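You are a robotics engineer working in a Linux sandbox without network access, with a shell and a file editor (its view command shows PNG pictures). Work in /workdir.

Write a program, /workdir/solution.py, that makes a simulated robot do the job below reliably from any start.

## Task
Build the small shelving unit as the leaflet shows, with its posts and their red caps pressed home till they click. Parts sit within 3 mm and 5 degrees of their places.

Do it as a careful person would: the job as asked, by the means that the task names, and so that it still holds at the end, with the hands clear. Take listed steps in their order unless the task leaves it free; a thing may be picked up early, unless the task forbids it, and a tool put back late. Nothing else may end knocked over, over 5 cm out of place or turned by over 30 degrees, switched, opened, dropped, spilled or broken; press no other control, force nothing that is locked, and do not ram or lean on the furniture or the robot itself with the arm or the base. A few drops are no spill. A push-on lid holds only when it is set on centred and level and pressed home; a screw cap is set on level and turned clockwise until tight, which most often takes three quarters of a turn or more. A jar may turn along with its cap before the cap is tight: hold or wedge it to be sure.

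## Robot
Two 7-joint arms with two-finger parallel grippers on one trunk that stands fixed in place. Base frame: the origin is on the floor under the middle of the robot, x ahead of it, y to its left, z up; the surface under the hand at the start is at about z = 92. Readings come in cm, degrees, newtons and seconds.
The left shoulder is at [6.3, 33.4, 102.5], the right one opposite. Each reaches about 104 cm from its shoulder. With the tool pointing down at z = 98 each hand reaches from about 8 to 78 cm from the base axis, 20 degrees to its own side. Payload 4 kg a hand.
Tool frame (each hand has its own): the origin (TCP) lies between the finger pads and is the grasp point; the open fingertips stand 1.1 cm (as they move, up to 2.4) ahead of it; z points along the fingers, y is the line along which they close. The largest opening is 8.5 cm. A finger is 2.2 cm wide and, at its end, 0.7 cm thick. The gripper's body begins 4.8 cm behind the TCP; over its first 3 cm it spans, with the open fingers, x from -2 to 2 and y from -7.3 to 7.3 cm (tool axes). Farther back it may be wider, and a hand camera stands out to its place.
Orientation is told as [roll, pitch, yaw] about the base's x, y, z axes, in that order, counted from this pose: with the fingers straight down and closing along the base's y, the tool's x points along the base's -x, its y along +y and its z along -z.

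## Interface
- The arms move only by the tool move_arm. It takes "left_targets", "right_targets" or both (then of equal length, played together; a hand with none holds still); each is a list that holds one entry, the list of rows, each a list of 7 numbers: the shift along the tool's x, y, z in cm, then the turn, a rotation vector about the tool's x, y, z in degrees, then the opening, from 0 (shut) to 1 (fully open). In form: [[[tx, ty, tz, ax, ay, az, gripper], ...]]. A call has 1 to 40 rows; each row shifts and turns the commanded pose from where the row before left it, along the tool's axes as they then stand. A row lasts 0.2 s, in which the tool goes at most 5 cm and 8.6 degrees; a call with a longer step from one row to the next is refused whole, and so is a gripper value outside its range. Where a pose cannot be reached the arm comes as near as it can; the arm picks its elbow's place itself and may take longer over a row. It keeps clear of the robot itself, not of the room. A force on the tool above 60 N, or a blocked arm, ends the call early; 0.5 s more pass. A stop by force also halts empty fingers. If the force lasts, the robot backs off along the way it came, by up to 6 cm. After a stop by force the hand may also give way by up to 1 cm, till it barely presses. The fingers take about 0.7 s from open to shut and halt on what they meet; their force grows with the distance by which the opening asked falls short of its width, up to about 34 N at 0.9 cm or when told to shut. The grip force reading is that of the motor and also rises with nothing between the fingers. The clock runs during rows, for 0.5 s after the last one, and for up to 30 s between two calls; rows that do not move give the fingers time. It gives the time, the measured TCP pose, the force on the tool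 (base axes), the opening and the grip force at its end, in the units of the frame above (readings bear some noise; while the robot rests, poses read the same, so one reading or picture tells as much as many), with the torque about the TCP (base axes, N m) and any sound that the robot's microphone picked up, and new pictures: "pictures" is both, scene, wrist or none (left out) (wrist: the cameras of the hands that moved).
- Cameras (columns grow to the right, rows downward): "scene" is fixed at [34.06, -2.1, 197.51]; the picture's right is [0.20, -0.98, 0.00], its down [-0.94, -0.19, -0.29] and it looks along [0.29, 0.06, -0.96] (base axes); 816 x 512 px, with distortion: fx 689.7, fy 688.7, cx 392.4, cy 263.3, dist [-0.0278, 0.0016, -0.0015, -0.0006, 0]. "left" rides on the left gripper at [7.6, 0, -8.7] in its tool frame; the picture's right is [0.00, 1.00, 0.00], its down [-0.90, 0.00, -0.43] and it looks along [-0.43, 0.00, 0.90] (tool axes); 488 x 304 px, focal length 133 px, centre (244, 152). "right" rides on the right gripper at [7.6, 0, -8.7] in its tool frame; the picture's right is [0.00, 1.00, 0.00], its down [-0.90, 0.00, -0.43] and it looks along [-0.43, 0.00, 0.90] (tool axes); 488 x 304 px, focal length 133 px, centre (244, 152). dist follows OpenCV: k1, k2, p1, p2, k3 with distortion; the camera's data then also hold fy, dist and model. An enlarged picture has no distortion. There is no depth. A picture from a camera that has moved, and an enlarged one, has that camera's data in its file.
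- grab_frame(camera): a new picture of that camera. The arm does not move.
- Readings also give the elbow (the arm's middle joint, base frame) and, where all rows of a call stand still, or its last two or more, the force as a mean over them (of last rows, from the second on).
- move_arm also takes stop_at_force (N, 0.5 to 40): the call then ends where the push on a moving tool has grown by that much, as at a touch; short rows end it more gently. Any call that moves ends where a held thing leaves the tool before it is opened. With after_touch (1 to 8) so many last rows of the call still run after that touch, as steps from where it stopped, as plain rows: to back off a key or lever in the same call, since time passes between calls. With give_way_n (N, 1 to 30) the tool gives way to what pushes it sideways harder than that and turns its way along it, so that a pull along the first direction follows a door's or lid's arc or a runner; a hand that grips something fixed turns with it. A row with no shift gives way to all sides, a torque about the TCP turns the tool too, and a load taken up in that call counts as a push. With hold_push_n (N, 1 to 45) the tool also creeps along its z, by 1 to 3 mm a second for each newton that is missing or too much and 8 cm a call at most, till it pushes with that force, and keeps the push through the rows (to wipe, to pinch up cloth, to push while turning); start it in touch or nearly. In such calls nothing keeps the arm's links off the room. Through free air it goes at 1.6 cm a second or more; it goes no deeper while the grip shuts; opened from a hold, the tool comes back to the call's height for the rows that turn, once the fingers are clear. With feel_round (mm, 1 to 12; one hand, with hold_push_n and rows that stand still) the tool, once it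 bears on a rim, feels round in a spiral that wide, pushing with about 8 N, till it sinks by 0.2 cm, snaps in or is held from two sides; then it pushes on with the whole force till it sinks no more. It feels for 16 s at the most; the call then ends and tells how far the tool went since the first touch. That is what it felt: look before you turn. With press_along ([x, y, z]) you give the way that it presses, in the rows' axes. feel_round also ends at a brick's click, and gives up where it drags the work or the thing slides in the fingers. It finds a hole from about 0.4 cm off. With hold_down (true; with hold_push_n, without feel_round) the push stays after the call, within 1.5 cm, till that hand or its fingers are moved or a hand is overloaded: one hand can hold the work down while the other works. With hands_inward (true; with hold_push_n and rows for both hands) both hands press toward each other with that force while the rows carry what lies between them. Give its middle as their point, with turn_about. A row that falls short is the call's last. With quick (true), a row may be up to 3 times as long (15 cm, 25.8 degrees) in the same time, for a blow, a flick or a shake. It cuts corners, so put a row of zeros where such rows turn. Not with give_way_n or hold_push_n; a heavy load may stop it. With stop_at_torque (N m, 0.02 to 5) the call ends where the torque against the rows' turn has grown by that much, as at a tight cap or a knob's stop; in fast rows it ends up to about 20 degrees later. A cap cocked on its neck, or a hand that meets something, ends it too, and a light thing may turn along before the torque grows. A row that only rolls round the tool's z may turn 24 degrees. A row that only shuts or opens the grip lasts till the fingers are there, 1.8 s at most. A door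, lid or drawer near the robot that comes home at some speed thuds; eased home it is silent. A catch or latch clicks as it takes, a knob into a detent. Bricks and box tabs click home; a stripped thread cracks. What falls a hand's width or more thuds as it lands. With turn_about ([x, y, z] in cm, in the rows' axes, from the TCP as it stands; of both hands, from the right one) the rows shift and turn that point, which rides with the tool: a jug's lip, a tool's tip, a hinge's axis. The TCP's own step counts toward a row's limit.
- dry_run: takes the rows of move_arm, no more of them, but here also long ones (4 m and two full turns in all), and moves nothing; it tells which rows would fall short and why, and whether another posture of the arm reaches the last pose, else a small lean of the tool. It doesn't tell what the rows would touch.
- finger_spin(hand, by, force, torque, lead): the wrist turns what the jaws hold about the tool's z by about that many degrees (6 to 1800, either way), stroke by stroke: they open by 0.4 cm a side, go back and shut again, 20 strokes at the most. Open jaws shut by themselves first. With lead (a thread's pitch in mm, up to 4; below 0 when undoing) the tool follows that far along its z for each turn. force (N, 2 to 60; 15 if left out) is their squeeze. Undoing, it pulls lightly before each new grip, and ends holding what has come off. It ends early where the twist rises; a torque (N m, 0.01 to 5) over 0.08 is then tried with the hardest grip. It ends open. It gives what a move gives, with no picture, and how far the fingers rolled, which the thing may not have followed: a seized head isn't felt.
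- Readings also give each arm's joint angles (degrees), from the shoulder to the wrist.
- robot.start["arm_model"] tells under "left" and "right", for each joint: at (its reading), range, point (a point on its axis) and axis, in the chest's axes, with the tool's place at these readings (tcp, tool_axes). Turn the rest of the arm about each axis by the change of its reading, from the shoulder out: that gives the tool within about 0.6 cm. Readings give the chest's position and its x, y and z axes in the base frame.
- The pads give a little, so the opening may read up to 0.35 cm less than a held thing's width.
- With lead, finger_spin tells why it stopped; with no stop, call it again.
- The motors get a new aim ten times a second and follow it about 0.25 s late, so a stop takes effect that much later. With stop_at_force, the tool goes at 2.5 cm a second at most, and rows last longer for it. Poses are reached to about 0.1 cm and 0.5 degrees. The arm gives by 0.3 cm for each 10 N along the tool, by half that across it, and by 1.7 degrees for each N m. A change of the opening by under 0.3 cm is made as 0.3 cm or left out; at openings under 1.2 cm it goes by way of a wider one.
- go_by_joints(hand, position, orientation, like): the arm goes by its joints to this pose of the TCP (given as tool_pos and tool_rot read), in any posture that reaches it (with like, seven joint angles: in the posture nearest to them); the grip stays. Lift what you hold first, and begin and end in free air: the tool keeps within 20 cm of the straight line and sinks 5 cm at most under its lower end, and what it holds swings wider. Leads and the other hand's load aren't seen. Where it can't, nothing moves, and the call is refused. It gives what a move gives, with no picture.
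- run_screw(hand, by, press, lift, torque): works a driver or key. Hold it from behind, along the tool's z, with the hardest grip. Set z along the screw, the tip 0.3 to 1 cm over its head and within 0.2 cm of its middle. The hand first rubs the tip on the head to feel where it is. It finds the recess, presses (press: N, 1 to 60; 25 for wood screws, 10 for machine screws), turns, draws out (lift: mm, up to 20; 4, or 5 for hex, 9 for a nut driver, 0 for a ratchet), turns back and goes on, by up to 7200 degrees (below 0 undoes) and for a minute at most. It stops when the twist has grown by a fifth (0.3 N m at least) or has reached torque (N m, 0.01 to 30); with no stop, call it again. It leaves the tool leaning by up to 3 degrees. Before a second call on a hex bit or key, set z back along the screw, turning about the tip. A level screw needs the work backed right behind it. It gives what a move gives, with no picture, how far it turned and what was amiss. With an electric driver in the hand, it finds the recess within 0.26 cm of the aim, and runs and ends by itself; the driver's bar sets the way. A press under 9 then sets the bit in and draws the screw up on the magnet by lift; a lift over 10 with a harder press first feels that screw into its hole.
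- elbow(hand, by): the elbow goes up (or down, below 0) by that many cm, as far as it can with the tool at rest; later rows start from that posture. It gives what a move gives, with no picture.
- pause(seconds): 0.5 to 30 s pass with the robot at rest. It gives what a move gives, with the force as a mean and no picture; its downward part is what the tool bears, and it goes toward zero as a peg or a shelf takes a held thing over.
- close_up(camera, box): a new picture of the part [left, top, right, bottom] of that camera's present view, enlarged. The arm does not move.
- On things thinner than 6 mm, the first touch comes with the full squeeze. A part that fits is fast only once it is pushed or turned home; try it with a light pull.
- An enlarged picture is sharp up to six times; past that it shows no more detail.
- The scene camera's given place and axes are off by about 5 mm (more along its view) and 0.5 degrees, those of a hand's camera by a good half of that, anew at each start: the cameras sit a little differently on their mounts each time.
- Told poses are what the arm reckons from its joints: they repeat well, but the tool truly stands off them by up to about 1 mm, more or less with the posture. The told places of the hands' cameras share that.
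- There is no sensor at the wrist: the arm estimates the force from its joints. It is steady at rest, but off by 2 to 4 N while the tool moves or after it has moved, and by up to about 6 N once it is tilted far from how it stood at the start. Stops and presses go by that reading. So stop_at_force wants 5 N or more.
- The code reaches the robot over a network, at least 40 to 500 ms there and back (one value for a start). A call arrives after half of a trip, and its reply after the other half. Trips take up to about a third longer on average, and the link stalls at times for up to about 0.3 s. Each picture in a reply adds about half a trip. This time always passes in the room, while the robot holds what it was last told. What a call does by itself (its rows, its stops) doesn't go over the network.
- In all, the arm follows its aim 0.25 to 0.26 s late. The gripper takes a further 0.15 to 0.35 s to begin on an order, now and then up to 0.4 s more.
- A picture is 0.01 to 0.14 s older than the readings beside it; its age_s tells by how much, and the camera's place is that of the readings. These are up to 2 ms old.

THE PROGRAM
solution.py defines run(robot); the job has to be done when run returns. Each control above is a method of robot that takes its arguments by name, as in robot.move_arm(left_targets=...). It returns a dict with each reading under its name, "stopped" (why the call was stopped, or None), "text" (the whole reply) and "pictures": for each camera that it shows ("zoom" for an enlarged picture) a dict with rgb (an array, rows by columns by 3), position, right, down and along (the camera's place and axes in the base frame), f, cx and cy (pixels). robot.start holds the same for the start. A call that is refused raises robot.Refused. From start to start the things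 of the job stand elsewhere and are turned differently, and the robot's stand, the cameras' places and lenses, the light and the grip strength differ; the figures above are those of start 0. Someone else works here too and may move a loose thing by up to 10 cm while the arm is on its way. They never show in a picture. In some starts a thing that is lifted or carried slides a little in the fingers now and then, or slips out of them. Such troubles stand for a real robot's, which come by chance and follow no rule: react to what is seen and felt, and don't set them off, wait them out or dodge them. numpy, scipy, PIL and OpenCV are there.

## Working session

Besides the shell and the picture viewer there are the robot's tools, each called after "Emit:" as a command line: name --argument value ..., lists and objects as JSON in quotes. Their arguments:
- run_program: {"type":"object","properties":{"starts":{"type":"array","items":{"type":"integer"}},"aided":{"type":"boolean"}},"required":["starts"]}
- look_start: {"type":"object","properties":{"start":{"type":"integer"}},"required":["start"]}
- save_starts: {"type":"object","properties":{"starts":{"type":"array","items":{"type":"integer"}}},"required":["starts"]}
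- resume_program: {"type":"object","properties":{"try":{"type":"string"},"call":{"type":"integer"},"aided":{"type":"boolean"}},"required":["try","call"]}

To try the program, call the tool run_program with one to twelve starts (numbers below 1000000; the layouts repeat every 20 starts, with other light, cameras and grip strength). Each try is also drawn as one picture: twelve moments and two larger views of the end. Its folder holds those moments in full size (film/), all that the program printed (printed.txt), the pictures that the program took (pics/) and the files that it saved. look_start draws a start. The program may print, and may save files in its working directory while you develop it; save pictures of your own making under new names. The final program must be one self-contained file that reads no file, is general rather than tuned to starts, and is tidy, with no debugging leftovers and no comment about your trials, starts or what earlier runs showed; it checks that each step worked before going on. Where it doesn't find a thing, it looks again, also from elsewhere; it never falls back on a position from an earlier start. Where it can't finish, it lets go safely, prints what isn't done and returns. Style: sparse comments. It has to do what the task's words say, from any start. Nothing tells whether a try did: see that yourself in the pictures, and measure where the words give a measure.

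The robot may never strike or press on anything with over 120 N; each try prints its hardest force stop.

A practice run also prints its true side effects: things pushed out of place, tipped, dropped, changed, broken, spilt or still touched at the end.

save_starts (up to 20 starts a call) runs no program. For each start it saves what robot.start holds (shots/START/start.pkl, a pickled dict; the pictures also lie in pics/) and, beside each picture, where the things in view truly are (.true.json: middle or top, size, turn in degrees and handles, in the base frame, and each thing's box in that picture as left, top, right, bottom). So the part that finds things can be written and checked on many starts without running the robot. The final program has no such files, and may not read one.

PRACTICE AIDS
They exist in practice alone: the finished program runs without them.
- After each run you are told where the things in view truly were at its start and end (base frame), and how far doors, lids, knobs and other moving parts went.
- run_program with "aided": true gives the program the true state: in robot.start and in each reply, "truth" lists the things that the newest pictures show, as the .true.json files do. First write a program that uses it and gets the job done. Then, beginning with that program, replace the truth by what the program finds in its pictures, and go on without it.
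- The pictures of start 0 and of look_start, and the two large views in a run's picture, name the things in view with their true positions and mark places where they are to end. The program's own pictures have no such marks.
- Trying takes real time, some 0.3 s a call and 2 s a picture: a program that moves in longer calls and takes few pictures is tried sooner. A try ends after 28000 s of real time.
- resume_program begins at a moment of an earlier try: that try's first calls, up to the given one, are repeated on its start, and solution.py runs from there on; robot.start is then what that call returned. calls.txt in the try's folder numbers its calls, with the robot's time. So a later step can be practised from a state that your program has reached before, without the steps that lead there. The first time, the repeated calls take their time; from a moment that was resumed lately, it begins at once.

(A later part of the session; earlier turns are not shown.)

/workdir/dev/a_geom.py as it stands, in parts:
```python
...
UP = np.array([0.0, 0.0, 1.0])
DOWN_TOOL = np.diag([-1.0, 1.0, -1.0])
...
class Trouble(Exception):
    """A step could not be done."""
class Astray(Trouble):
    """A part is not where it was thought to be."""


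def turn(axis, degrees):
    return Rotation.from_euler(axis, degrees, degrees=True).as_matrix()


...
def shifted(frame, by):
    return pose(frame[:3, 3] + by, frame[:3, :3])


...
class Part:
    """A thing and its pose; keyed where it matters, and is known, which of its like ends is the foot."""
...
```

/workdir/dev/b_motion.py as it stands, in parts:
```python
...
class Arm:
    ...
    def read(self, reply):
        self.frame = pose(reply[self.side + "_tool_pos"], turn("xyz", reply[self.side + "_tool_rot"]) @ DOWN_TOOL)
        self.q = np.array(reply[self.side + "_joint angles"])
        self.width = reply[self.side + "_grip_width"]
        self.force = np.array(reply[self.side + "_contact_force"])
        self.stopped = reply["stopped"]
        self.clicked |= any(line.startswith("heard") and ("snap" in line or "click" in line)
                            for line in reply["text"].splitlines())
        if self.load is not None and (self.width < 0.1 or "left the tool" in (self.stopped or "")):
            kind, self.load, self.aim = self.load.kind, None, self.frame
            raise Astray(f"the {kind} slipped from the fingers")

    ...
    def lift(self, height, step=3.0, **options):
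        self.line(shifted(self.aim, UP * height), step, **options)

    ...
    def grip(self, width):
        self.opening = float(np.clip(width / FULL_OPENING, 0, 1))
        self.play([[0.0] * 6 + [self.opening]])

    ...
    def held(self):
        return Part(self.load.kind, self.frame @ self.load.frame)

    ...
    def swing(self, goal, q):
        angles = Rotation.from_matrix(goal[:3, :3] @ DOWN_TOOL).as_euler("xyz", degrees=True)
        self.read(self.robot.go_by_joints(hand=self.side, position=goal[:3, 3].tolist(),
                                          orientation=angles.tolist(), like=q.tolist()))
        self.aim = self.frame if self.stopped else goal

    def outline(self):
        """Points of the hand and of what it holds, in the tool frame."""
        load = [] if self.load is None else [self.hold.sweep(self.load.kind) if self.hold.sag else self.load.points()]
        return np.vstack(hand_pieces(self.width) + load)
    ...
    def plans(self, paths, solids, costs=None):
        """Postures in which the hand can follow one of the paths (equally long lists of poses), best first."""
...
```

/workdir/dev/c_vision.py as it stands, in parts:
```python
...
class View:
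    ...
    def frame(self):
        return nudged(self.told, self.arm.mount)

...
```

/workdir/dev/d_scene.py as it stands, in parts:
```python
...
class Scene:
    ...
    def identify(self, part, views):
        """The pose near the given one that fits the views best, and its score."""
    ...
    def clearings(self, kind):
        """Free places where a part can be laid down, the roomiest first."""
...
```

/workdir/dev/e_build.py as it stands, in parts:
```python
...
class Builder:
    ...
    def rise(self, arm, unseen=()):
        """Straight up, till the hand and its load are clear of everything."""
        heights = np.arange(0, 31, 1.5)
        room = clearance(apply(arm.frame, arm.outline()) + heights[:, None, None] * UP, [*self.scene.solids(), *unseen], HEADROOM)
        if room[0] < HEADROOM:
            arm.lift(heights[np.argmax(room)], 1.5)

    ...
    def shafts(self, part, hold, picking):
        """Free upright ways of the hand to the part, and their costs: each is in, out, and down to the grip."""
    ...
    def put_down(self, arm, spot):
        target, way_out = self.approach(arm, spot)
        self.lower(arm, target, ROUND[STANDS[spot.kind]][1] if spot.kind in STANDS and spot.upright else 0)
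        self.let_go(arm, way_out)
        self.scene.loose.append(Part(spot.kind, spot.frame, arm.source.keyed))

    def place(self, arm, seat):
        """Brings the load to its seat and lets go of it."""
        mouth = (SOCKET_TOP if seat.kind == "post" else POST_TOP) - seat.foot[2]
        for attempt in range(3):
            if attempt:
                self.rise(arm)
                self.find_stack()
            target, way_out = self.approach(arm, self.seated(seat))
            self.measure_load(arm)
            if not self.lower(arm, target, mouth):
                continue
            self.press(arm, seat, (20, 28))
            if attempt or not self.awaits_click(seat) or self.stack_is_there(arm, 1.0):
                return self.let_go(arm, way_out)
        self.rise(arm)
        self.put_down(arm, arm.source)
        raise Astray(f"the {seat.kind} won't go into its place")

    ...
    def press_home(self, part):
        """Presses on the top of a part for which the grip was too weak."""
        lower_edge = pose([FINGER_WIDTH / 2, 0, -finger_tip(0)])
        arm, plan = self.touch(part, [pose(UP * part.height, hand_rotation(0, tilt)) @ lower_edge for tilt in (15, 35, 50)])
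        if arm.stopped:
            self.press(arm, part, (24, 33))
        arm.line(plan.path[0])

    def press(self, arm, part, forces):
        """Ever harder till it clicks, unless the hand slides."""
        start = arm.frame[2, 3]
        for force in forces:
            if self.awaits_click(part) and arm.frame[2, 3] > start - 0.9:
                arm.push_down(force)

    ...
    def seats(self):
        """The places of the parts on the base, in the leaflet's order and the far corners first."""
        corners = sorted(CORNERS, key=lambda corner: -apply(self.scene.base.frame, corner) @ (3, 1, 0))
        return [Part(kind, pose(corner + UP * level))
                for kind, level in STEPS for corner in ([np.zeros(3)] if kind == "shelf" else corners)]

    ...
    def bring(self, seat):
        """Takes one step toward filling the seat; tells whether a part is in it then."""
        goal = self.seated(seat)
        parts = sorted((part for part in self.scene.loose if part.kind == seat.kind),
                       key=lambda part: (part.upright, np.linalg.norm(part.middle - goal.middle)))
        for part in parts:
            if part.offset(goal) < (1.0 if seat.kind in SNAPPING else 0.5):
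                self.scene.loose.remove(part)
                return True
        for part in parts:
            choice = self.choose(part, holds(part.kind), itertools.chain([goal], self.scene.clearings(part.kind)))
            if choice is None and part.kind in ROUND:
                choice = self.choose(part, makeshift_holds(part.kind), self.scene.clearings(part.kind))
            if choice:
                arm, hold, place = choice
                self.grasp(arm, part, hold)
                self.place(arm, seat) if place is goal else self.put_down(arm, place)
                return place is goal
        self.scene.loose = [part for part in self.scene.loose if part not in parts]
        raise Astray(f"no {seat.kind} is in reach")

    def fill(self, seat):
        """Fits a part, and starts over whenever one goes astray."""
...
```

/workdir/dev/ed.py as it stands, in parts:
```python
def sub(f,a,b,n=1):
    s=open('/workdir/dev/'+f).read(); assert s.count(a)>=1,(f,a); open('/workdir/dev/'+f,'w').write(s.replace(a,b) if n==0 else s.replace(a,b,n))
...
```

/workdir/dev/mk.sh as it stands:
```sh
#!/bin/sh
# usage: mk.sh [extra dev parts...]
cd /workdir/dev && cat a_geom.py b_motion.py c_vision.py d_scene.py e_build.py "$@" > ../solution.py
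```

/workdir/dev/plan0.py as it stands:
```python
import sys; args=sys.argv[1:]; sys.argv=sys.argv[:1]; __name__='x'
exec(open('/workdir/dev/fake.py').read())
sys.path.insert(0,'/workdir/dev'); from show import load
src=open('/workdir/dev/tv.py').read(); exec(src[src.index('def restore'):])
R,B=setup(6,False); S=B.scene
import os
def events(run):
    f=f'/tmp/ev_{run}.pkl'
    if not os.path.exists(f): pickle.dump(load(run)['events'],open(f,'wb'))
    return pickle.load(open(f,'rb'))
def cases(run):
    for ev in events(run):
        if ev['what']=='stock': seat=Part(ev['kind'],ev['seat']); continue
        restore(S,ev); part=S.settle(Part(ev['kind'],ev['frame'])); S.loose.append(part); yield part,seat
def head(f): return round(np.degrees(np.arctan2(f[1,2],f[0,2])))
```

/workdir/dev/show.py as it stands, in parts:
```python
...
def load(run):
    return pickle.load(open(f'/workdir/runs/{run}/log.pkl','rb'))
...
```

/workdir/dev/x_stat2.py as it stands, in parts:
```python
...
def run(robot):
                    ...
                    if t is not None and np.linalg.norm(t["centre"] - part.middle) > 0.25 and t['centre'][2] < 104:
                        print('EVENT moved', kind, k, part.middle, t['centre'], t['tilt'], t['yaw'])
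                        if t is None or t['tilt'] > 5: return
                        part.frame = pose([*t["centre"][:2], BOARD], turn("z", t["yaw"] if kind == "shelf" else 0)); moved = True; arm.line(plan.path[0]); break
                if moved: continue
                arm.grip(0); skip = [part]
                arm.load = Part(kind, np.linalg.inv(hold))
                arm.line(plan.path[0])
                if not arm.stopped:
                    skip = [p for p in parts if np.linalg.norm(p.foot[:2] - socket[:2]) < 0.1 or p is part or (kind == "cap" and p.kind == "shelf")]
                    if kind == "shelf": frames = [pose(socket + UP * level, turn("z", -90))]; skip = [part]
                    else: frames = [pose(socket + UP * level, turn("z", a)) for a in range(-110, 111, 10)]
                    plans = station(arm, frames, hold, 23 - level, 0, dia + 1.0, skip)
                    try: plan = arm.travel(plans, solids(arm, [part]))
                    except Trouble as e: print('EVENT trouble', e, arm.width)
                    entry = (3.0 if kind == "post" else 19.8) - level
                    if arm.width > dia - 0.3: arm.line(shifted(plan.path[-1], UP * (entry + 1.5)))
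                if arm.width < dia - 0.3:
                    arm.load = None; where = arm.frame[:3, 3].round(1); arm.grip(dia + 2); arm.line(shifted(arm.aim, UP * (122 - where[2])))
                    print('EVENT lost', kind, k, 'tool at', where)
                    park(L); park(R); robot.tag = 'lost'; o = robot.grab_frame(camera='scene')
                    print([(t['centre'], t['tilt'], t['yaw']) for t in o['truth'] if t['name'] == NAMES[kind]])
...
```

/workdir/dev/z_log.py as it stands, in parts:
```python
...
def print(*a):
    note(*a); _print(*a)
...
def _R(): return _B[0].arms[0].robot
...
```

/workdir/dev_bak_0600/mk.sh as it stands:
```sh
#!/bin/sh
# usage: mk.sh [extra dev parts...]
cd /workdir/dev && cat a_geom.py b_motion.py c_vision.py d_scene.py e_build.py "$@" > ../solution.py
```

```bash
cd /workdir/runs; for r in 022_start63 022_start64 022_start67; do echo $r; n=$(grep -n "the cap is not where" $r/moves.txt | cut -d: -f1); sed -n "$((n-9)),$((n))p" $r/moves.txt | grep -v "^  #" | cut -c1-200;  sed -n "$n,+70p" $r/moves.txt | grep -E "examine|identify|grasp" | head -4| cut -c1-200; done; n=$(grep -n "long spacer slipped" 022_start63/moves.txt | cut -d: -f1); sed -n "$((n-4)),+50p" 022_start63/moves.txt | grep -E "examine|identify|grasp|heard|left the" | cut -c1-200
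```

```text
022_start63
=== FILL cap [ 9.  -5.  18.6]
grasp right cap [ 53.03 -17.32  94.07] ax [0. 0. 1.] hold [-0.71  0.    2.76] [ 0.64  0.   -0.77] 
refine  cap [ 52.63 -18.28  94.07] ax [0. 0. 1.] moved [-0.4  -0.96  0.  ] turned 0.0 score 0.58 
Looking round again: the cap is not where it was.
examine cap [ 52.66 -18.28  94.07] ax [0. 0. 1.] 
identify cap [ 52.63 -18.27  94.07] ax [0. 0. 1.] score 0.64 3 views 
grasp right cap [ 49.6  -16.23  94.07] ax [0. 0. 1.] hold [-0.71  0.    2.76] [ 0.64  0.   -0.77] 
grasp right cap [ 52.63 -18.27  94.07] ax [0. 0. 1.] hold [-0.71  0.    2.76] [ 0.64  0.   -0.77] 
022_start64
refine  cap [ 53.03 -11.    94.17] ax [0. 0. 1.] moved [-0.01  0.03  0.  ] turned 0.0 score 0.57 
refine  cap [ 53.03 -11.    94.17] ax [0. 0. 1.] moved [-0.  0.  0.] turned 0.0 score 0.00 
Looking round again: the cap is not where it was.
examine cap [51.98 -1.54 94.17] ax [0. 0. 1.] 
identify cap [51.99 -1.54 94.17] ax [0. 0. 1.] score 0.65 3 views 
grasp right cap [51.99 -1.54 94.17] ax [0. 0. 1.] hold [-0.71  0.    2.76] [ 0.64  0.   -0.77] 
grasp right cap [ 53.05 -17.21  94.17] ax [0. 0. 1.] hold [-0.71  0.    2.76] [ 0.64  0.   -0.77] 
022_start67
refine  cap [ 53.06 -11.05  94.05] ax [0. 0. 1.] moved [-0.01 -0.01  0.  ] turned 0.0 score 0.57 
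refine  cap [ 53.06 -11.05  94.05] ax [0. 0. 1.] moved [-0.  0.  0.] turned 0.0 score 0.00 
Looking round again: the cap is not where it was.
examine cap [ 57.17 -17.62  94.05] ax [0. 0. 1.] 
identify cap [ 57.11 -17.61  94.05] ax [0. 0. 1.] score 0.62 3 views 
grasp right cap [ 57.11 -17.61  94.05] ax [0. 0. 1.] hold [-0.71  0.    2.76] [ 0.64  0.   -0.77] 
grasp right cap [ 53.09 -17.24  94.05] ax [0. 0. 1.] hold [-0.71  0.    2.76] [ 0.64  0.   -0.77] 
  #499 1253s go r [64.97, -17.31, 111.68] [-0.2, 54.4, 146.7] F [-2.0, 2.1, 0.7] w 0.0 26.8 dq 4  ['stopped (right held thing left the tool; the commanded pose is now the measured']
examine long spacer [ 65.71 -19.33  96.42] ax [0. 0. 1.] 
identify long spacer [ 65.72 -19.32  96.42] ax [0. 0. 1.] score 0.64 3 views 
grasp right long spacer [ 65.72 -19.32  96.42] ax [0. 0. 1.] hold [-0.49  0.    5.34] [ 0.82  0.   -0.57] 
```

```bash
cd /workdir/dev && cat ed.py && python - <<'EOF'
from ed import *
sub('a_geom.py','''    """A part is not where it was thought to be."""
''','''    """A part is not where it was thought to be."""


class Slid(Astray):
    """A post has dropped a long way through the fingers but is still held."""
''')
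sub('b_motion.py','''        self.clicked |= any(line.startswith("heard") and ("snap" in line or "click" in line)
                            for line in reply["text"].splitlines())
''','''        self.heard = " ".join(line for line in reply["text"].splitlines() if line.startswith("heard"))
        self.clicked |= "snap" in self.heard or "click" in self.heard
''')
sub('b_motion.py','''        angles = Rotation.from_matrix(goal[:3, :3] @ DOWN_TOOL).as_euler("xyz", degrees=True)
''','''        angles = Rotation.from_matrix(goal[:3, :3] @ DOWN_TOOL).as_euler("xyz", degrees=True)
        width = self.width
''')
sub('b_motion.py','''        self.aim = self.frame if self.stopped else goal
''','''        self.aim = self.frame if self.stopped else goal
        jolted = "thud" in self.heard or self.width > width + 0.15 or np.linalg.norm(self.force) > 14
        if jolted and self.load is not None and self.load.kind == "post" and not self.hold.sag:
            raise Slid("the post has slid through the fingers")
''')
sub(e,'''    def place(self, arm, seat):
''','''    def shed(self, arm):
        """Lays down a post that may stick out of the fingers by its whole length."""
        arm.hold = replace(arm.hold, tool=shifted(arm.hold.tool, UP * (18 - arm.hold.tool[2, 3])), sag=90)
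        arm.load = Part("post", np.linalg.inv(arm.hold.tool))
        self.rise(arm)
        for spot in self.scene.clearings("post"):
            spot.frame[2, 3] += 1.7
            if self.plans(arm, self.shafts(spot, arm.hold, False)):
                return self.put_down(arm, spot)
        raise Trouble("there is no room to lay the post down")

    def place(self, arm, seat):
''')
sub(e,'''        if arm.stopped:
            self.press(arm, part, (24, 33))
        arm.line(plan.path[0])
''','''        if not arm.stopped:
            self.scene.built.remove(part)
            raise Astray(f"the {part.kind} is not in its place")
        self.press(arm, part, (24, 33))
        arm.line(plan.path[0])
''')
sub(e,'''                self.place(arm, seat) if place is goal else self.put_down(arm, place)
''','''                try:
                    self.place(arm, seat) if place is goal else self.put_down(arm, place)
                except Slid:
                    self.shed(arm)
                    raise
''')
EOF
cat > /tmp/t73.py <<'EOF'
exec(open('/workdir/dev/plan0.py').read())
_p=Builder.put_down
def p(s,arm,spot):
    print(' z',arm.frame[:3,3],'-> put',spot.middle,spot.axis,end=''); _p(s,arm,spot); print(arm.frame[:3,3],arm.frame[:3,2])
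Builder.put_down=p
_go=R.go_by_joints; due=[0]
def go(**k):
    o=_go(**k)
    if B.active.load is not None:
        due[0]-=1
        if due[0]==0: o['text']='heard: thud'
    return o
R.go_by_joints=go
for i,seat in enumerate(B.seats()[:4]):
  for d in (1,4):
    due[0]=d; keep=list(S.loose); t=time.time()
    try: B.bring(seat)
    except Astray as x: print(i,d,x,'%.0fs'%(time.time()-t))
    S.loose=keep
  due[0]=0; B.fill(seat)
EOF
cd /tmp; export OMP_NUM_THREADS=1 OPENBLAS_NUM_THREADS=1; timeout 500 python /tmp/t73.py
```

```text
def sub(f,a,b,n=1):
    s=open('/workdir/dev/'+f).read(); assert s.count(a)>=1,(f,a); open('/workdir/dev/'+f,'w').write(s.replace(a,b) if n==0 else s.replace(a,b,n))
def cut(f,a,b,new):
    s=open('/workdir/dev/'+f).read(); i=s.index(a); j=s.index(b,i); open('/workdir/dev/'+f,'w').write(s[:i]+new+s[j:])
e='e_build.py'
 z [ 66.5  16.9 118.8] -> put [37.  -0.5 94.3] [ 0. -1.  0.][ 37.   -9.  100.5] [ 0.   0.5 -0.9]
0 1 the post has slid through the fingers 5s
 z [ 66.5  -0.9 118.8] -> put [37.  -0.5 94.3] [ 0. -1.  0.][ 37.   -9.  100.5] [ 0.   0.5 -0.9]
1 1 the post has slid through the fingers 4s
 z [ 66.4 -13.1 120.7] -> put [37.  -0.5 94.3] [ 0. -1.  0.][ 37.   -9.  100.5] [ 0.   0.5 -0.9]
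2 1 the post has slid through the fingers 4s
 z [ 53.7   8.9 118.8] -> put [37.  -0.5 94.3] [ 0. -1.  0.][ 37.   -9.  100.5] [ 0.   0.5 -0.9]
2 4 the post has slid through the fingers 6s
 z [ 69.8 -23.6 119.8] -> put [37.  -0.5 94.3] [ 0. -1.  0.][ 37.   -9.  100.5] [ 0.   0.5 -0.9]
3 1 the post has slid through the fingers 5s
 z [ 59.8  -6.7 118.8] -> put [37.  -0.5 94.3] [ 0. -1.  0.][ 37.   -9.  100.5] [ 0.   0.5 -0.9]
3 4 the post has slid through the fingers 5s
```

```bash
cd /workdir/dev && cat > x_slid.py <<'EOF'

_ml = Builder.measure_load; _did = set()
def _m(self, arm):
    k = len(self.scene.built)
    if arm.load.kind == 'post' and k in (0, 2) and k not in _did and int(_R().start['pictures']['scene']['rgb'].astype(np.int64).sum()) != SKIP:
        _did.add(k); load = arm.load
        arm.line(shifted(arm.aim, np.array([-1, -3.5, 2.0])))
        arm.load = None; arm.grip(1.7); arm.grip(0); arm.load = load
        arm.lift(-1.5 * k)
        print('INJECTED', arm.width, arm.force, arm.heard); _R().grab_frame(camera='scene')
        raise Slid('injected')
    return _ml(self, arm)
Builder.measure_load = _m
_seats = Builder.seats
Builder.seats = lambda self: _seats(self)[:4]
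EOF
S=$(python -c "
import pickle,numpy as np
D=pickle.load(open('/workdir/runs/022_start63/log.pkl','rb')); print(int(D['start']['pictures']['scene']['rgb'].astype(np.int64).sum()))"); sed "s/SKIP/$S/" x_slid.py > /tmp/x_slid.py; ./mk.sh z_log.py /tmp/x_slid.py
```

```text
(no output)
```

Emit:
run_program --starts '[63,69]' --aided true

```text
start 63: the program ran to its end; ended at 1596 s after 580 calls; force stops 0; side effects: none; picture: runs/023_start63/film.png
truly, at the start (base frame, cm): short spacer middle [59.5, -11.0, 95.4], turned -90.0 degrees; short spacer middle [59.5, -17.2, 95.4], turned -90.0 degrees; short spacer middle [59.5, -23.4, 95.4], turned -90.0 degrees; short spacer middle [59.5, -29.6, 95.4], turned -90.0 degrees; basket shelf middle [63.0, 28.1, 94.3], turned 0.0 degrees; long spacer middle [66.5, -11.0, 96.4], turned -90.0 degrees; long spacer middle [66.5, -17.2, 96.4], turned -90.0 degrees; long spacer middle [66.5, -23.4, 96.4], turned -90.0 degrees; long spacer middle [66.5, -29.6, 96.4], turned -90.0 degrees; basket shelf middle [63.0, 43.1, 94.3], turned 0.0 degrees; steel post middle [73.5, -11.0, 102.7], turned -90.0 degrees; steel post middle [73.5, -17.2, 102.7], turned -90.0 degrees; steel post middle [73.5, -23.4, 102.7], turned -90.0 degrees; steel post middle [73.5, -29.6, 102.7], turned -90.0 degrees; post cap middle [53.0, -11.0, 94.1], turned -90.0 degrees; post cap middle [53.0, -17.2, 94.1], turned -90.0 degrees
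truly, at the end (base frame, cm): short spacer middle [59.5, -11.0, 95.4], turned -90.0 degrees; short spacer middle [59.5, -17.2, 95.4], turned -90.0 degrees; short spacer middle [59.5, -23.4, 95.4], turned -90.0 degrees; short spacer middle [59.5, -29.6, 95.4], turned -90.0 degrees; basket shelf middle [63.0, 28.1, 94.3], turned 0.0 degrees; long spacer middle [66.5, -11.0, 96.4], turned -90.0 degrees; long spacer middle [66.5, -17.2, 96.4], turned -90.0 degrees; long spacer middle [66.5, -23.4, 96.4], turned -90.0 degrees; long spacer middle [66.5, -29.6, 96.4], turned -90.0 degrees; basket shelf middle [63.0, 43.1, 94.3], turned 0.0 degrees; steel post middle [66.9, 17.0, 103.5], turned -53.0 degrees; steel post middle [66.9, -1.0, 103.5], turned -77.0 degrees; steel post middle [56.9, 17.0, 103.5], turned 7.0 degrees; steel post middle [56.9, -1.0, 103.5], turned -50.0 degrees; post cap middle [53.0, -11.0, 94.1], turned -90.0 degrees; post cap middle [53.0, -17.2, 94.1], turned -90.0 degrees
INJECTED 1.16 [-2.1  1.7 -2.8] 
put_down post [37.   -0.5  94.26] ax [ 0. -1.  0.]
lower post False [-0.02  0.07 -0.04]
Looking round again: injected.
TRUTH [([37.0, -0.7, 92.6], 90, 180.0)]
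FOUND [([37.0, -0.5, 94.3], 90)] missing 0 cpu 83
grasp left post [37.   -0.5  94.26] ax [ 0. -1.  0.] hold [-0.52  0.    9.8 ] [ 0.87  0.   -0.5 ] ERR [0.   0.2  1.66] tilt 90/90
Looking round again: the post is not where it was.
TRUTH [([37.0, -0.7, 92.6], 90, 180.0)]
FOUND [([37.0, -0.8, 92.3], 89)] missing 0 cpu 182
grasp right post [37.   -0.78 92.33] ax [-0.   -1.    0.02] hold [-1.94  0.   13.14] [ 1.    0.   -0.07] ERR [ 0.   -0.08 -0.27] tilt 90/89
INJECTED 1.16 [-0.9 -1.3 30.1] 
put_down post [37.   -0.5  94.26] ax [ 0. -1.  0.]
lower post False [-0.04 -0.01 -0.2 ]
Looking round again: injected.
TRUTH [([37.0, -0.8, 92.6], 90, -180.0)]
FOUND [([37.0, -0.5, 94.3], 90)] missing 0 cpu 210
grasp left post [37.   -0.5  94.26] ax [ 0. -1.  0.] hold [-0.52  0.    9.8 ] [ 0.87  0.   -0.5 ] ERR [0.   0.3  1.66] tilt 90/90
Looking round again: the post is not where it was.
TRUTH [([37.0, -0.8, 92.6], 90, -180.0)]
FOUND [([37.0, -0.9, 92.3], 88)] missing 0 cpu 348
grasp right post [37.01 -0.88 92.31] ax [-0.   -1.    0.03] hold [-2.02  0.   13.36] [ 0.98  0.   -0.17] ERR [ 0.01 -0.08 -0.29] tilt 90/88
lower post False [0.68 0.12 2.04]
placed post clicked False
Looking round again: the post is not in its place.
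TRUTH [([56.5, 20.1, 93.8], 90, -76.0)]
FOUND [([56.7, 20.0, 93.8], 90)] missing 0 cpu 449
grasp left post [56.68 20.03 93.76] ax [0.97 0.23 0.  ] hold [-2.02  0.   13.36] [ 0.98  0.   -0.17] ERR [ 0.18 -0.07 -0.04] tilt 90/90
placed post clicked False
press_home post [ 57.03  16.88 103.46] ax [0. 0. 1.] clicked False
The post doesn't click; turning it end for end.
grasp left post [ 57.03  16.88 103.46] ax [ 0. -0. -1.] hold [-1.94  0.    7.64] [ 1.    0.   -0.07] ERR [ 0.03 -0.02 -0.04] tilt 180/180
Not done, still to be fitted: 2 x shelf, 4 x long spacer, 4 x short spacer, 4 x cap
cpu 471 pictures 179 calls 580

start 69: the program ran to its end; ended at 639 s after 263 calls; force stops 0; side effects: none; picture: runs/023_start69/film.png
truly, at the start (base frame, cm): short spacer middle [59.5, -11.0, 95.4], turned -90.0 degrees; short spacer middle [59.5, -17.2, 95.4], turned -90.0 degrees; short spacer middle [59.5, -23.4, 95.4], turned -90.0 degrees; short spacer middle [59.5, -29.6, 95.4], turned -90.0 degrees; basket shelf middle [63.0, 28.1, 94.3], turned 0.0 degrees; long spacer middle [66.5, -11.0, 96.4], turned -90.0 degrees; long spacer middle [66.5, -17.2, 96.4], turned -90.0 degrees; long spacer middle [66.5, -23.4, 96.4], turned -90.0 degrees; long spacer middle [66.5, -29.6, 96.4], turned -90.0 degrees; basket shelf middle [63.0, 43.1, 94.3], turned 0.0 degrees; steel post middle [73.5, -11.0, 102.7], turned -90.0 degrees; steel post middle [73.5, -17.2, 102.7], turned -90.0 degrees; steel post middle [73.5, -23.4, 102.7], turned -90.0 degrees; steel post middle [73.5, -29.6, 102.7], turned -90.0 degrees; post cap middle [53.0, -11.0, 94.1], turned -90.0 degrees; post cap middle [53.0, -17.2, 94.1], turned -90.0 degrees
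truly, at the end (base frame, cm): short spacer middle [59.5, -11.0, 95.4], turned -90.0 degrees; short spacer middle [59.5, -17.2, 95.4], turned -90.0 degrees; short spacer middle [59.5, -23.4, 95.4], turned -90.0 degrees; short spacer middle [59.5, -29.6, 95.4], turned -90.0 degrees; basket shelf middle [63.0, 28.1, 94.3], turned 0.0 degrees; long spacer middle [66.5, -11.0, 96.4], turned -90.0 degrees; long spacer middle [66.5, -17.2, 96.4], turned -90.0 degrees; long spacer middle [66.5, -23.4, 96.4], turned -90.0 degrees; long spacer middle [66.5, -29.6, 96.4], turned -90.0 degrees; basket shelf middle [63.0, 43.1, 94.3], turned 0.0 degrees; steel post middle [45.1, -4.7, 92.6], turned -171.0 degrees; steel post middle [73.5, -17.2, 102.7], turned -90.0 degrees; steel post middle [73.5, -23.4, 102.7], turned -90.0 degrees; steel post middle [73.5, -29.6, 102.7], turned -90.0 degrees; post cap middle [53.0, -11.0, 94.1], turned -90.0 degrees; post cap middle [53.0, -17.2, 94.1], turned -90.0 degrees
INJECTED 1.16 [-0.6 -1.  -2.2] 
put_down post [37.   -0.5  94.29] ax [ 0. -1.  0.]
lower post False [ 0.   -0.1  -0.13]
Looking round again: injected.
TRUTH [([37.0, -0.9, 92.6], 90, -180.0)]
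FOUND [([37.0, -0.5, 94.3], 90)] missing 0 cpu 83
grasp left post [37.   -0.5  94.29] ax [ 0. -1.  0.] hold [-0.52  0.    9.8 ] [ 0.87  0.   -0.5 ] ERR [0.   0.4  1.69] tilt 90/90
Looking round again: the post is not where it was.
TRUTH [([37.0, -0.9, 92.6], 90, -180.0)]
FOUND [([36.9, -2.4, 94.3], 63)] missing 0 cpu 174
grasp left post [36.86 -2.42 94.27] ax [-0.03  0.89  0.45] hold [-0.52  0.    9.8 ] [ 0.87  0.   -0.5 ] ERR [-0.14 -1.52  1.67] tilt 90/63
lower post False [ 0.1  -0.02 -2.69]
lower post False [ 0.01 -0.06 -2.8 ]
lower post False [-0.01 -0.03 -2.83]
put_down post [37.2  -2.41 94.27] ax [0.02 0.89 0.45]
lower post False [-0.06 -0.    0.  ]
Looking round again: the post won't go into its place.
TRUTH [([36.7, -0.6, 92.6], 90, 179.0)]
FOUND [([37.2, -2.4, 94.3], 63)] missing 0 cpu 194
grasp right post [37.2  -2.41 94.27] ax [0.02 0.89 0.45] hold [-0.52  0.    9.8 ] [ 0.87  0.   -0.5 ] ERR [ 0.5  -1.81  1.67] tilt 90/63
Looking round again: the post is not where it was.
rt.kind} is not where it was")
<run_path>.Astray: the post is not where it was

During handling of the above exception, another exception occurred:

Traceback (most recent call last):
  File "solution.py", line 1782, in g
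    try: return f(self)
                ~^^^^^^
  File "solution.py", line 1667, in build
    self.fill(seat)
    ~~~~~~~~~^^^^^^
  File "solution.py", line 1742, in g
    out = f(self, *a, **k)
  File "solution.py", line 1661, in fill
    self.take_stock(seat)
    ~~~~~~~~~~~~~~~^^^^^^
  File "solution.py", line 1741, in g
    if before: before(self, *a, **k)
               ~~~~~~^^^^^^^^^^^^^^^
  File "solution.py", line 1757, in _stock0
    if _time.process_time() > 1100 or sum(s is seat for s in _stocks) > 3: raise Trouble('dev limit')
                                                                           ^^^^^^^^^^^^^^^^^^^^^^^^^^
<run_path>.Trouble: dev limit

Stopped: dev limit.
Not done, still to be fitted: 2 x shelf, 4 x long spacer, 4 x short spacer, 4 x cap, 4 x post
cpu 196 pictures 82 calls 263
```

```bash
cd /workdir/runs/023_start69; grep -v "^  #" moves.txt | sed -n '8,50p' | cut -c1-210; cd ../023_start63; n=$(grep -n "grasp right post \[37.01" moves.txt | cut -d: -f1); sed -n "$((n-4)),+62p" moves.txt | cut -c1-200
```

```text
Looking round again: injected.
TRUTH [([37.0, -0.9, 92.6], 90, -180.0)]
sight_stack [61.99  7.87 93.19] shift 0.03 score 0.66 10 views
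FOUND [([37.0, -0.5, 94.3], 90)] missing 0 cpu 83
grasp left post [37.   -0.5  94.29] ax [ 0. -1.  0.] hold [-0.52  0.    9.8 ] [ 0.87  0.   -0.5 ] ERR [0.   0.4  1.69] tilt 90/90
refine  post [37.83 -0.5  94.29] ax [ 0.01 -1.    0.  ] moved [0.83 0.   0.  ] turned 0.8 score 0.20 ERR [0.83 0.4  1.69] tilt 90/90
Looking round again: the post is not where it was.
TRUTH [([37.0, -0.9, 92.6], 90, -180.0)]
sight_stack [62.02  7.89 93.19] shift 0.06 score 0.66 10 views
examine post [ 66.98  16.85 103.49] ax [0. 0. 1.] ERR [-6.52 34.05  0.79] tilt 0/0
identify post [ 66.72  17.15 104.62] ax [-0.03  0.03  1.  ] score 0.28 3 views ERR [-6.78 34.35  1.92] tilt 0/3
examine post [37.16 -1.89 96.32] ax [0.02 0.91 0.41] ERR [ 0.16 -0.99  3.72] tilt 90/66
identify post [36.86 -2.42 94.27] ax [-0.03  0.89  0.45] score 0.50 3 views ERR [-0.14 -1.52  1.67] tilt 90/63
FOUND [([36.9, -2.4, 94.3], 63)] missing 0 cpu 174
grasp left post [36.86 -2.42 94.27] ax [-0.03  0.89  0.45] hold [-0.52  0.    9.8 ] [ 0.87  0.   -0.5 ] ERR [-0.14 -1.52  1.67] tilt 90/63
refine  post [37.03 -2.41 94.27] ax [-0.02  0.89  0.45] moved [0.17 0.01 0.  ] turned 0.9 score 0.33 ERR [ 0.03 -1.51  1.67] tilt 90/63
refine  post [37.2  -2.41 94.27] ax [0.02 0.89 0.45] moved [ 0.17  0.   -0.  ] turned 2.1 score 0.36 ERR [ 0.2  -1.51  1.67] tilt 90/63
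load slid [-0.    0.    1.26]
lower post False [ 0.1  -0.02 -2.69]
sight_stack [61.97  7.88 93.19] shift 0.04 score 0.58 3 views
load slid [-0.    0.   -1.73]
lower post False [ 0.01 -0.06 -2.8 ]
sight_stack [61.97  7.86 93.19] shift 0.01 score 0.57 3 views
load slid [-0.    0.   -0.29]
lower post False [-0.01 -0.03 -2.83]
put_down post [37.2  -2.41 94.27] ax [0.02 0.89 0.45]
lower post False [-0.06 -0.    0.  ]
Looking round again: the post won't go into its place.
TRUTH [([36.7, -0.6, 92.6], 90, 179.0)]
sight_stack [62.02  7.87 93.19] shift 0.06 score 0.66 10 views
FOUND [([37.2, -2.4, 94.3], 63)] missing 0 cpu 194
grasp right post [37.2  -2.41 94.27] ax [0.02 0.89 0.45] hold [-0.52  0.    9.8 ] [ 0.87  0.   -0.5 ] ERR [ 0.5  -1.81  1.67] tilt 90/63
refine  post [36.87 -2.41 94.27] ax [0.06 0.89 0.45] moved [-0.33  0.    0.01] turned 2.1 score 0.43 ERR [ 0.17 -1.81  1.67] tilt 90/63
refine  post [36.59 -2.39 94.28] ax [0.06 0.89 0.45] moved [-0.28  0.01  0.01] turned 0.3 score 0.08 ERR [-8.51  2.31  1.68] tilt 90/63
Looking round again: the post is not where it was.
rt.kind} is not where it was")
<run_path>.Astray: the post is not where it was

During handling of the above exception, another exception occurred:

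Traceback (most recent call last):
  File "solution.py", line 1782, in g
    try: return f(self)
identify post [37.01 -0.88 92.31] ax [-0.   -1.    0.03] score 0.58 3 views ERR [ 0.01 -0.08 -0.29] tilt 90/88
FOUND [([37.0, -0.9, 92.3], 88)] missing 0 cpu 348
grasp right post [37.01 -0.88 92.31] ax [-0.   -1.    0.03] hold [-2.02  0.   13.36] [ 0.98  0.   -0.17] ERR [ 0.01 -0.08 -0.29] tilt 90/88
  #326 937s mo r [30.77, 4.24, 107.38] [-0.1, 19.9, 140.1] F [0.8, 1.5, -1.6] w 2.32 0.0   
  #327 940s go r [37.02, -4.69, 98.97] [0.1, -8.5, 89.9] F [-1.4, 3.1, -0.1] w 2.32 0.1 dq 2  
refine  post [36.92 -0.88 92.31] ax [ 0.   -1.    0.03] moved [-0.09  0.    0.  ] turned 0.3 score 0.44 ERR [-0.08 -0.08 -0.29] tilt 90/88
  #330 943s mo r [36.89, -4.64, 98.95] [0.0, -8.0, 90.4] F [-0.5, 2.6, -0.8] w 2.32 0.1   
  #331 945s mo r [36.93, -4.67, 94.52] [0.0, -8.1, 90.3] F [-1.4, 0.3, 2.2] w 2.32 0.0  {'stop_at_force': 10} 
refine  post [36.92 -0.88 92.31] ax [ 0.   -1.    0.03] moved [-0. -0.  0.] turned 0.1 score 0.37 ERR [-0.08 -0.08 -0.29] tilt 90/88
  #334 948s mo r [36.93, -4.67, 94.51] [0.0, -8.1, 90.3] F [-1.8, 0.0, 4.1] w 2.32 0.0   
  #335 950s mo r [36.88, -4.68, 94.55] [-0.1, -8.3, 90.3] F [-2.0, -0.4, 5.2] w 1.16 36.8   
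  #336 951s mo r [36.91, -4.61, 98.8] [-0.1, -8.3, 90.3] F [0.1, -0.7, -1.1] w 1.16 37.1   
  #337 955s go r [38.94, 0.71, 104.93] [-10.5, 13.2, 109.5] F [-0.1, -0.1, -2.7] w 1.16 36.4 dq 0  
  #338 957s go r [42.93, 5.94, 109.08] [-17.3, 36.0, 127.6] F [1.7, -0.7, -1.4] w 1.16 37.0 dq 2  
  #339 960s go r [47.95, 11.24, 112.19] [-19.8, 58.9, 147.8] F [-1.5, 0.0, -2.9] w 1.16 36.6 dq 2  
  #340 962s go r [55.03, 16.5, 113.35] [-0.3, 80.1, -170.2] F [-2.6, -0.1, -4.4] w 1.16 37.1 dq 0  
  #341 964s mo r [55.11, 16.33, 114.27] [0.0, 80.1, -165.1] F [-2.9, 1.6, -4.3] w 1.16 36.8   
  #343 966s mo r [55.0, 16.52, 113.41] [-0.1, 79.9, -170.4] F [-2.2, 0.1, -2.3] w 1.16 36.5   
load slid [ 0.    0.   -0.05]
  #345 967s mo r [55.08, 16.5, 111.0] [0.1, 80.0, -169.7] F [-0.9, 0.8, -2.6] w 1.16 37.0   
  #346 969s mo r [54.99, 16.54, 110.56] [-0.2, 79.9, -170.0] F [-2.1, 0.7, -2.2] w 1.16 36.8   
  #347 971s mo r [55.04, 16.5, 109.54] [-1.0, 80.6, -170.8] F [-0.9, 1.2, -2.1] w 1.16 36.9  {'stop_at_force': 10} ['STOP 6 (right force on the tool changed by as much as was asked; the ']
  #348 988s mo r [55.67, 16.47, 109.4] [-3.9, 80.3, -173.7] F [-4.5, 2.8, 3.2] w 1.2 37.1  {'hold_push_n': 12, 'feel_round': 6} ['the right tool went since the first touch: [0.66, -0.03, -0.14]']
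lower post False [0.68 0.12 2.04]
  #349 990s mo r [55.73, 16.31, 113.41] [-0.5, 79.9, -170.6] F [-1.1, -1.0, -2.4] w 1.16 36.8   
  #350 994s go r [49.11, -4.47, 117.59] [40.8, 52.8, -176.6] F [-0.6, 1.8, -1.6] w 1.16 36.4 dq 1  
  #351 996s go r [42.54, -25.22, 121.85] [26.1, 17.0, 163.9] F [0.9, 1.3, -1.3] w 1.16 36.9 dq 3  
  #352 1002s go r [36.02, -46.0, 126.0] [0.2, 14.7, 180.0] F [-0.4, 0.2, 0.2] w 1.16 36.8 dq 2  
  #353 1006s go l [59.38, 23.02, 117.35] [0.0, 40.0, 100.0] F [1.6, 0.1, -0.7] w 3.23 0.0 dq 2  
  #355 1013s go l [55.01, 9.11, 122.28] [-0.1, 14.9, 169.8] F [2.2, 0.0, -0.6] w 3.23 0.1 dq 1  
  #357 1019s go l [44.28, 4.74, 114.37] [0.1, 50.0, -169.9] F [3.1, 0.4, -0.6] w 3.23 0.0 dq 1  
sight_stack [62.02  7.88 93.16] shift 0.01 score 0.48 3 views
  #359 1023s go l [41.48, 18.51, 118.23] [-15.9, 30.4, -169.0] F [3.1, -0.2, 0.3] w 3.23 0.1 dq 2  
  #360 1026s go l [38.73, 32.25, 122.17] [-10.5, 13.9, -169.4] F [2.7, -0.3, -0.1] w 3.23 0.0 dq 3  
  #361 1030s go l [36.03, 45.96, 125.99] [0.2, 14.7, -179.8] F [2.2, -1.1, -0.9] w 3.23 0.1 dq 5  
  #362 1033s go r [43.04, -25.68, 121.77] [-15.5, 31.8, -139.2] F [0.0, -0.9, -1.5] w 1.16 36.6 dq 4  
  #363 1036s go r [50.04, -5.37, 117.5] [-19.0, 59.0, -114.5] F [-1.7, -0.2, 0.0] w 1.16 36.9 dq 2  
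  #364 1039s go r [57.04, 14.86, 113.32] [-1.4, 80.0, -91.5] F [-3.3, -1.0, -2.2] w 1.16 36.9 dq 2  
  #365 1040s mo r [57.17, 14.86, 114.32] [-0.6, 79.8, -85.7] F [-3.2, 1.3, -1.6] w 1.16 36.7   
  #367 1042s mo r [57.0, 14.86, 113.35] [-0.4, 79.8, -90.5] F [-2.7, 1.6, -1.7] w 1.16 36.5   
load slid [0.   0.   0.11]
  #369 1044s mo r [57.11, 14.79, 110.95] [-0.4, 80.2, -90.4] F [-3.4, 2.8, -1.9] w 1.16 37.3   
  #370 1045s mo r [56.98, 14.97, 110.42] [-0.4, 80.2, -90.5] F [-4.9, 1.8, -1.8] w 1.16 36.9   
  #371 1047s mo r [56.98, 14.88, 109.32] [-0.1, 80.2, -90.1] F [-4.6, 1.7, -0.8] w 1.16 36.7  {'stop_at_force': 10} ['STOP 5 (right force on the tool changed by as much as was asked; the ']
  #372 1066s mo r [56.63, 15.3, 106.89] [4.1, 80.0, -85.1] F [-2.7, -0.7, 6.3] w 1.2 36.5  {'hold_push_n': 12, 'feel_round': 6} ['the right tool went since the first touch: [-0.3, 0.44, -0.29]']
lower post True [-0.27  0.46 -0.32]
  #373 1068s mo r [56.47, 15.65, 106.72] [8.6, 81.1, -80.4] F [-2.5, 3.9, 17.2] w 1.2 36.4  {'hold_push_n': 20} 
  #374 1070s mo r [56.34, 15.95, 106.57] [12.2, 81.8, -76.6] F [-2.6, 7.0, 25.6] w 1.2 37.2  {'hold_push_n': 28} 
  #375 1071s mo r [56.67, 15.29, 104.08] [2.1, 80.0, -87.1] F [-4.1, -0.1, -1.0] w 2.16 0.1   
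  #376 1073s mo r [56.63, 15.23, 115.26] [1.9, 79.7, -87.3] F [-3.9, 2.2, -2.0] w 2.16 0.1   
placed post clicked False
sight_stack [62.12  7.93 93.16] shift 0.16 score 0.31 1 views
rate post 0.14
  #380 1078s go r [59.34, -7.36, 117.38] [0.0, 40.1, -100.1] F [-1.2, 0.7, -1.9] w 2.16 0.1 dq 0  
  #382 1083s go r [54.35, -1.2, 116.38] [-5.8, 10.1, -132.9] F [-0.4, 2.0, 1.2] w 2.16 0.0 dq 0  
  #383 1087s go r [49.29, 4.84, 115.36] [14.7, 15.5, -160.9] F [-1.0, -0.8, -0.7] w 2.16 0.1 dq 2  
  #384 1091s go r [44.29, 10.97, 114.43] [-0.2, 50.0, 169.8] F [-1.8, 0.6, -0.3] w 2.16 0.1 dq 2  
  #386 1095s go r [46.26, 6.02, 115.01] [7.7, 28.3, -163.4] F [-0.4, 1.1, -0.6] w 2.16 0.1 dq 1  
  #387 1098s go r [48.21, 0.98, 115.47] [-2.3, 27.7, -147.4] F [-0.8, 0.3, -0.3] w 2.16 0.0 dq 3  
  #388 1102s go r [50.16, -4.0, 115.97] [0.2, 44.9, -135.0] F [-0.2, 3.4, -3.4] w 2.16 0.0 dq 5  
sight_stack [61.98  7.86 93.16] shift 0.05 score 0.41 3 views
```

```bash
cd /workdir/runs; grep -c "lower post True" 0[12]*/moves.txt | awk -F: '{s+=$2} END{print "true",s}'; grep "lower post False" 0[12]*/moves.txt | cut -c1-90; for r in 0[12]*; do if [ -f $r/log.pkl ]; then c=$(grep -c "^identify.*ERR" $r/moves.txt); [ $c -gt 0 ] && echo -n "$r:$c "; fi; done; echo; df -h /workdir | tail -1
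```

```text
true 119
016_start42/moves.txt:lower post False [ 0.08 -0.19  1.22]
016_start42/moves.txt:lower post False [ 0.06 -0.08  1.14]
016_start43/moves.txt:lower post False [ 0.11 -0.03  1.12]
016_start43/moves.txt:lower post False [ 0.16 -0.06  1.11]
016_start43/moves.txt:lower post False [ 0.15 -0.05  1.11]
017_start42/moves.txt:lower post False [ 0.04  0.07 -1.2 ]
017_start44/moves.txt:lower post False [ 0.14 -0.    0.69]
017_start46/moves.txt:lower post False [ 0.02 -0.07 -1.18]
017_start46/moves.txt:lower post False [ 0.1  -0.11 -1.18]
017_start46/moves.txt:lower post False [-0.05 -0.05 -1.13]
017_start46/moves.txt:lower post False [-0.05 -0.03 -1.19]
019_start53/moves.txt:lower post False [0.24 0.61 1.97]
023_start63/moves.txt:lower post False [-0.02  0.07 -0.04]
023_start63/moves.txt:lower post False [-0.04 -0.01 -0.2 ]
023_start63/moves.txt:lower post False [0.68 0.12 2.04]
023_start69/moves.txt:lower post False [ 0.   -0.1  -0.13]
023_start69/moves.txt:lower post False [ 0.1  -0.02 -2.69]
023_start69/moves.txt:lower post False [ 0.01 -0.06 -2.8 ]
023_start69/moves.txt:lower post False [-0.01 -0.03 -2.83]
023_start69/moves.txt:lower post False [-0.06 -0.    0.  ]
015_start40:8 015_start41:8 016_start42:3 016_start43:11 016_start44:3 016_start45:5 017_start42:10 017_start44:8 017_start46:10 017_start47:3 018_start48:18 018_start49:9 018_start50:72 018_start51:12 019_start52:7 019_start53:5 019_start54:7 019_start55:2 021_start56:3 021_start62:3 023_start63:12 023_start69:2 
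/dev/vda        252G  6.7G   75G   9% /grep: 010_start1/moves.txt: No such file or directory
bash: [: -gt: unary operator expected
grep: 010_start12/moves.txt: No such file or directory
bash: [: -gt: unary operator expected
grep: 010_start7/moves.txt: No such file or directory
bash: [: -gt: unary operator expected
```

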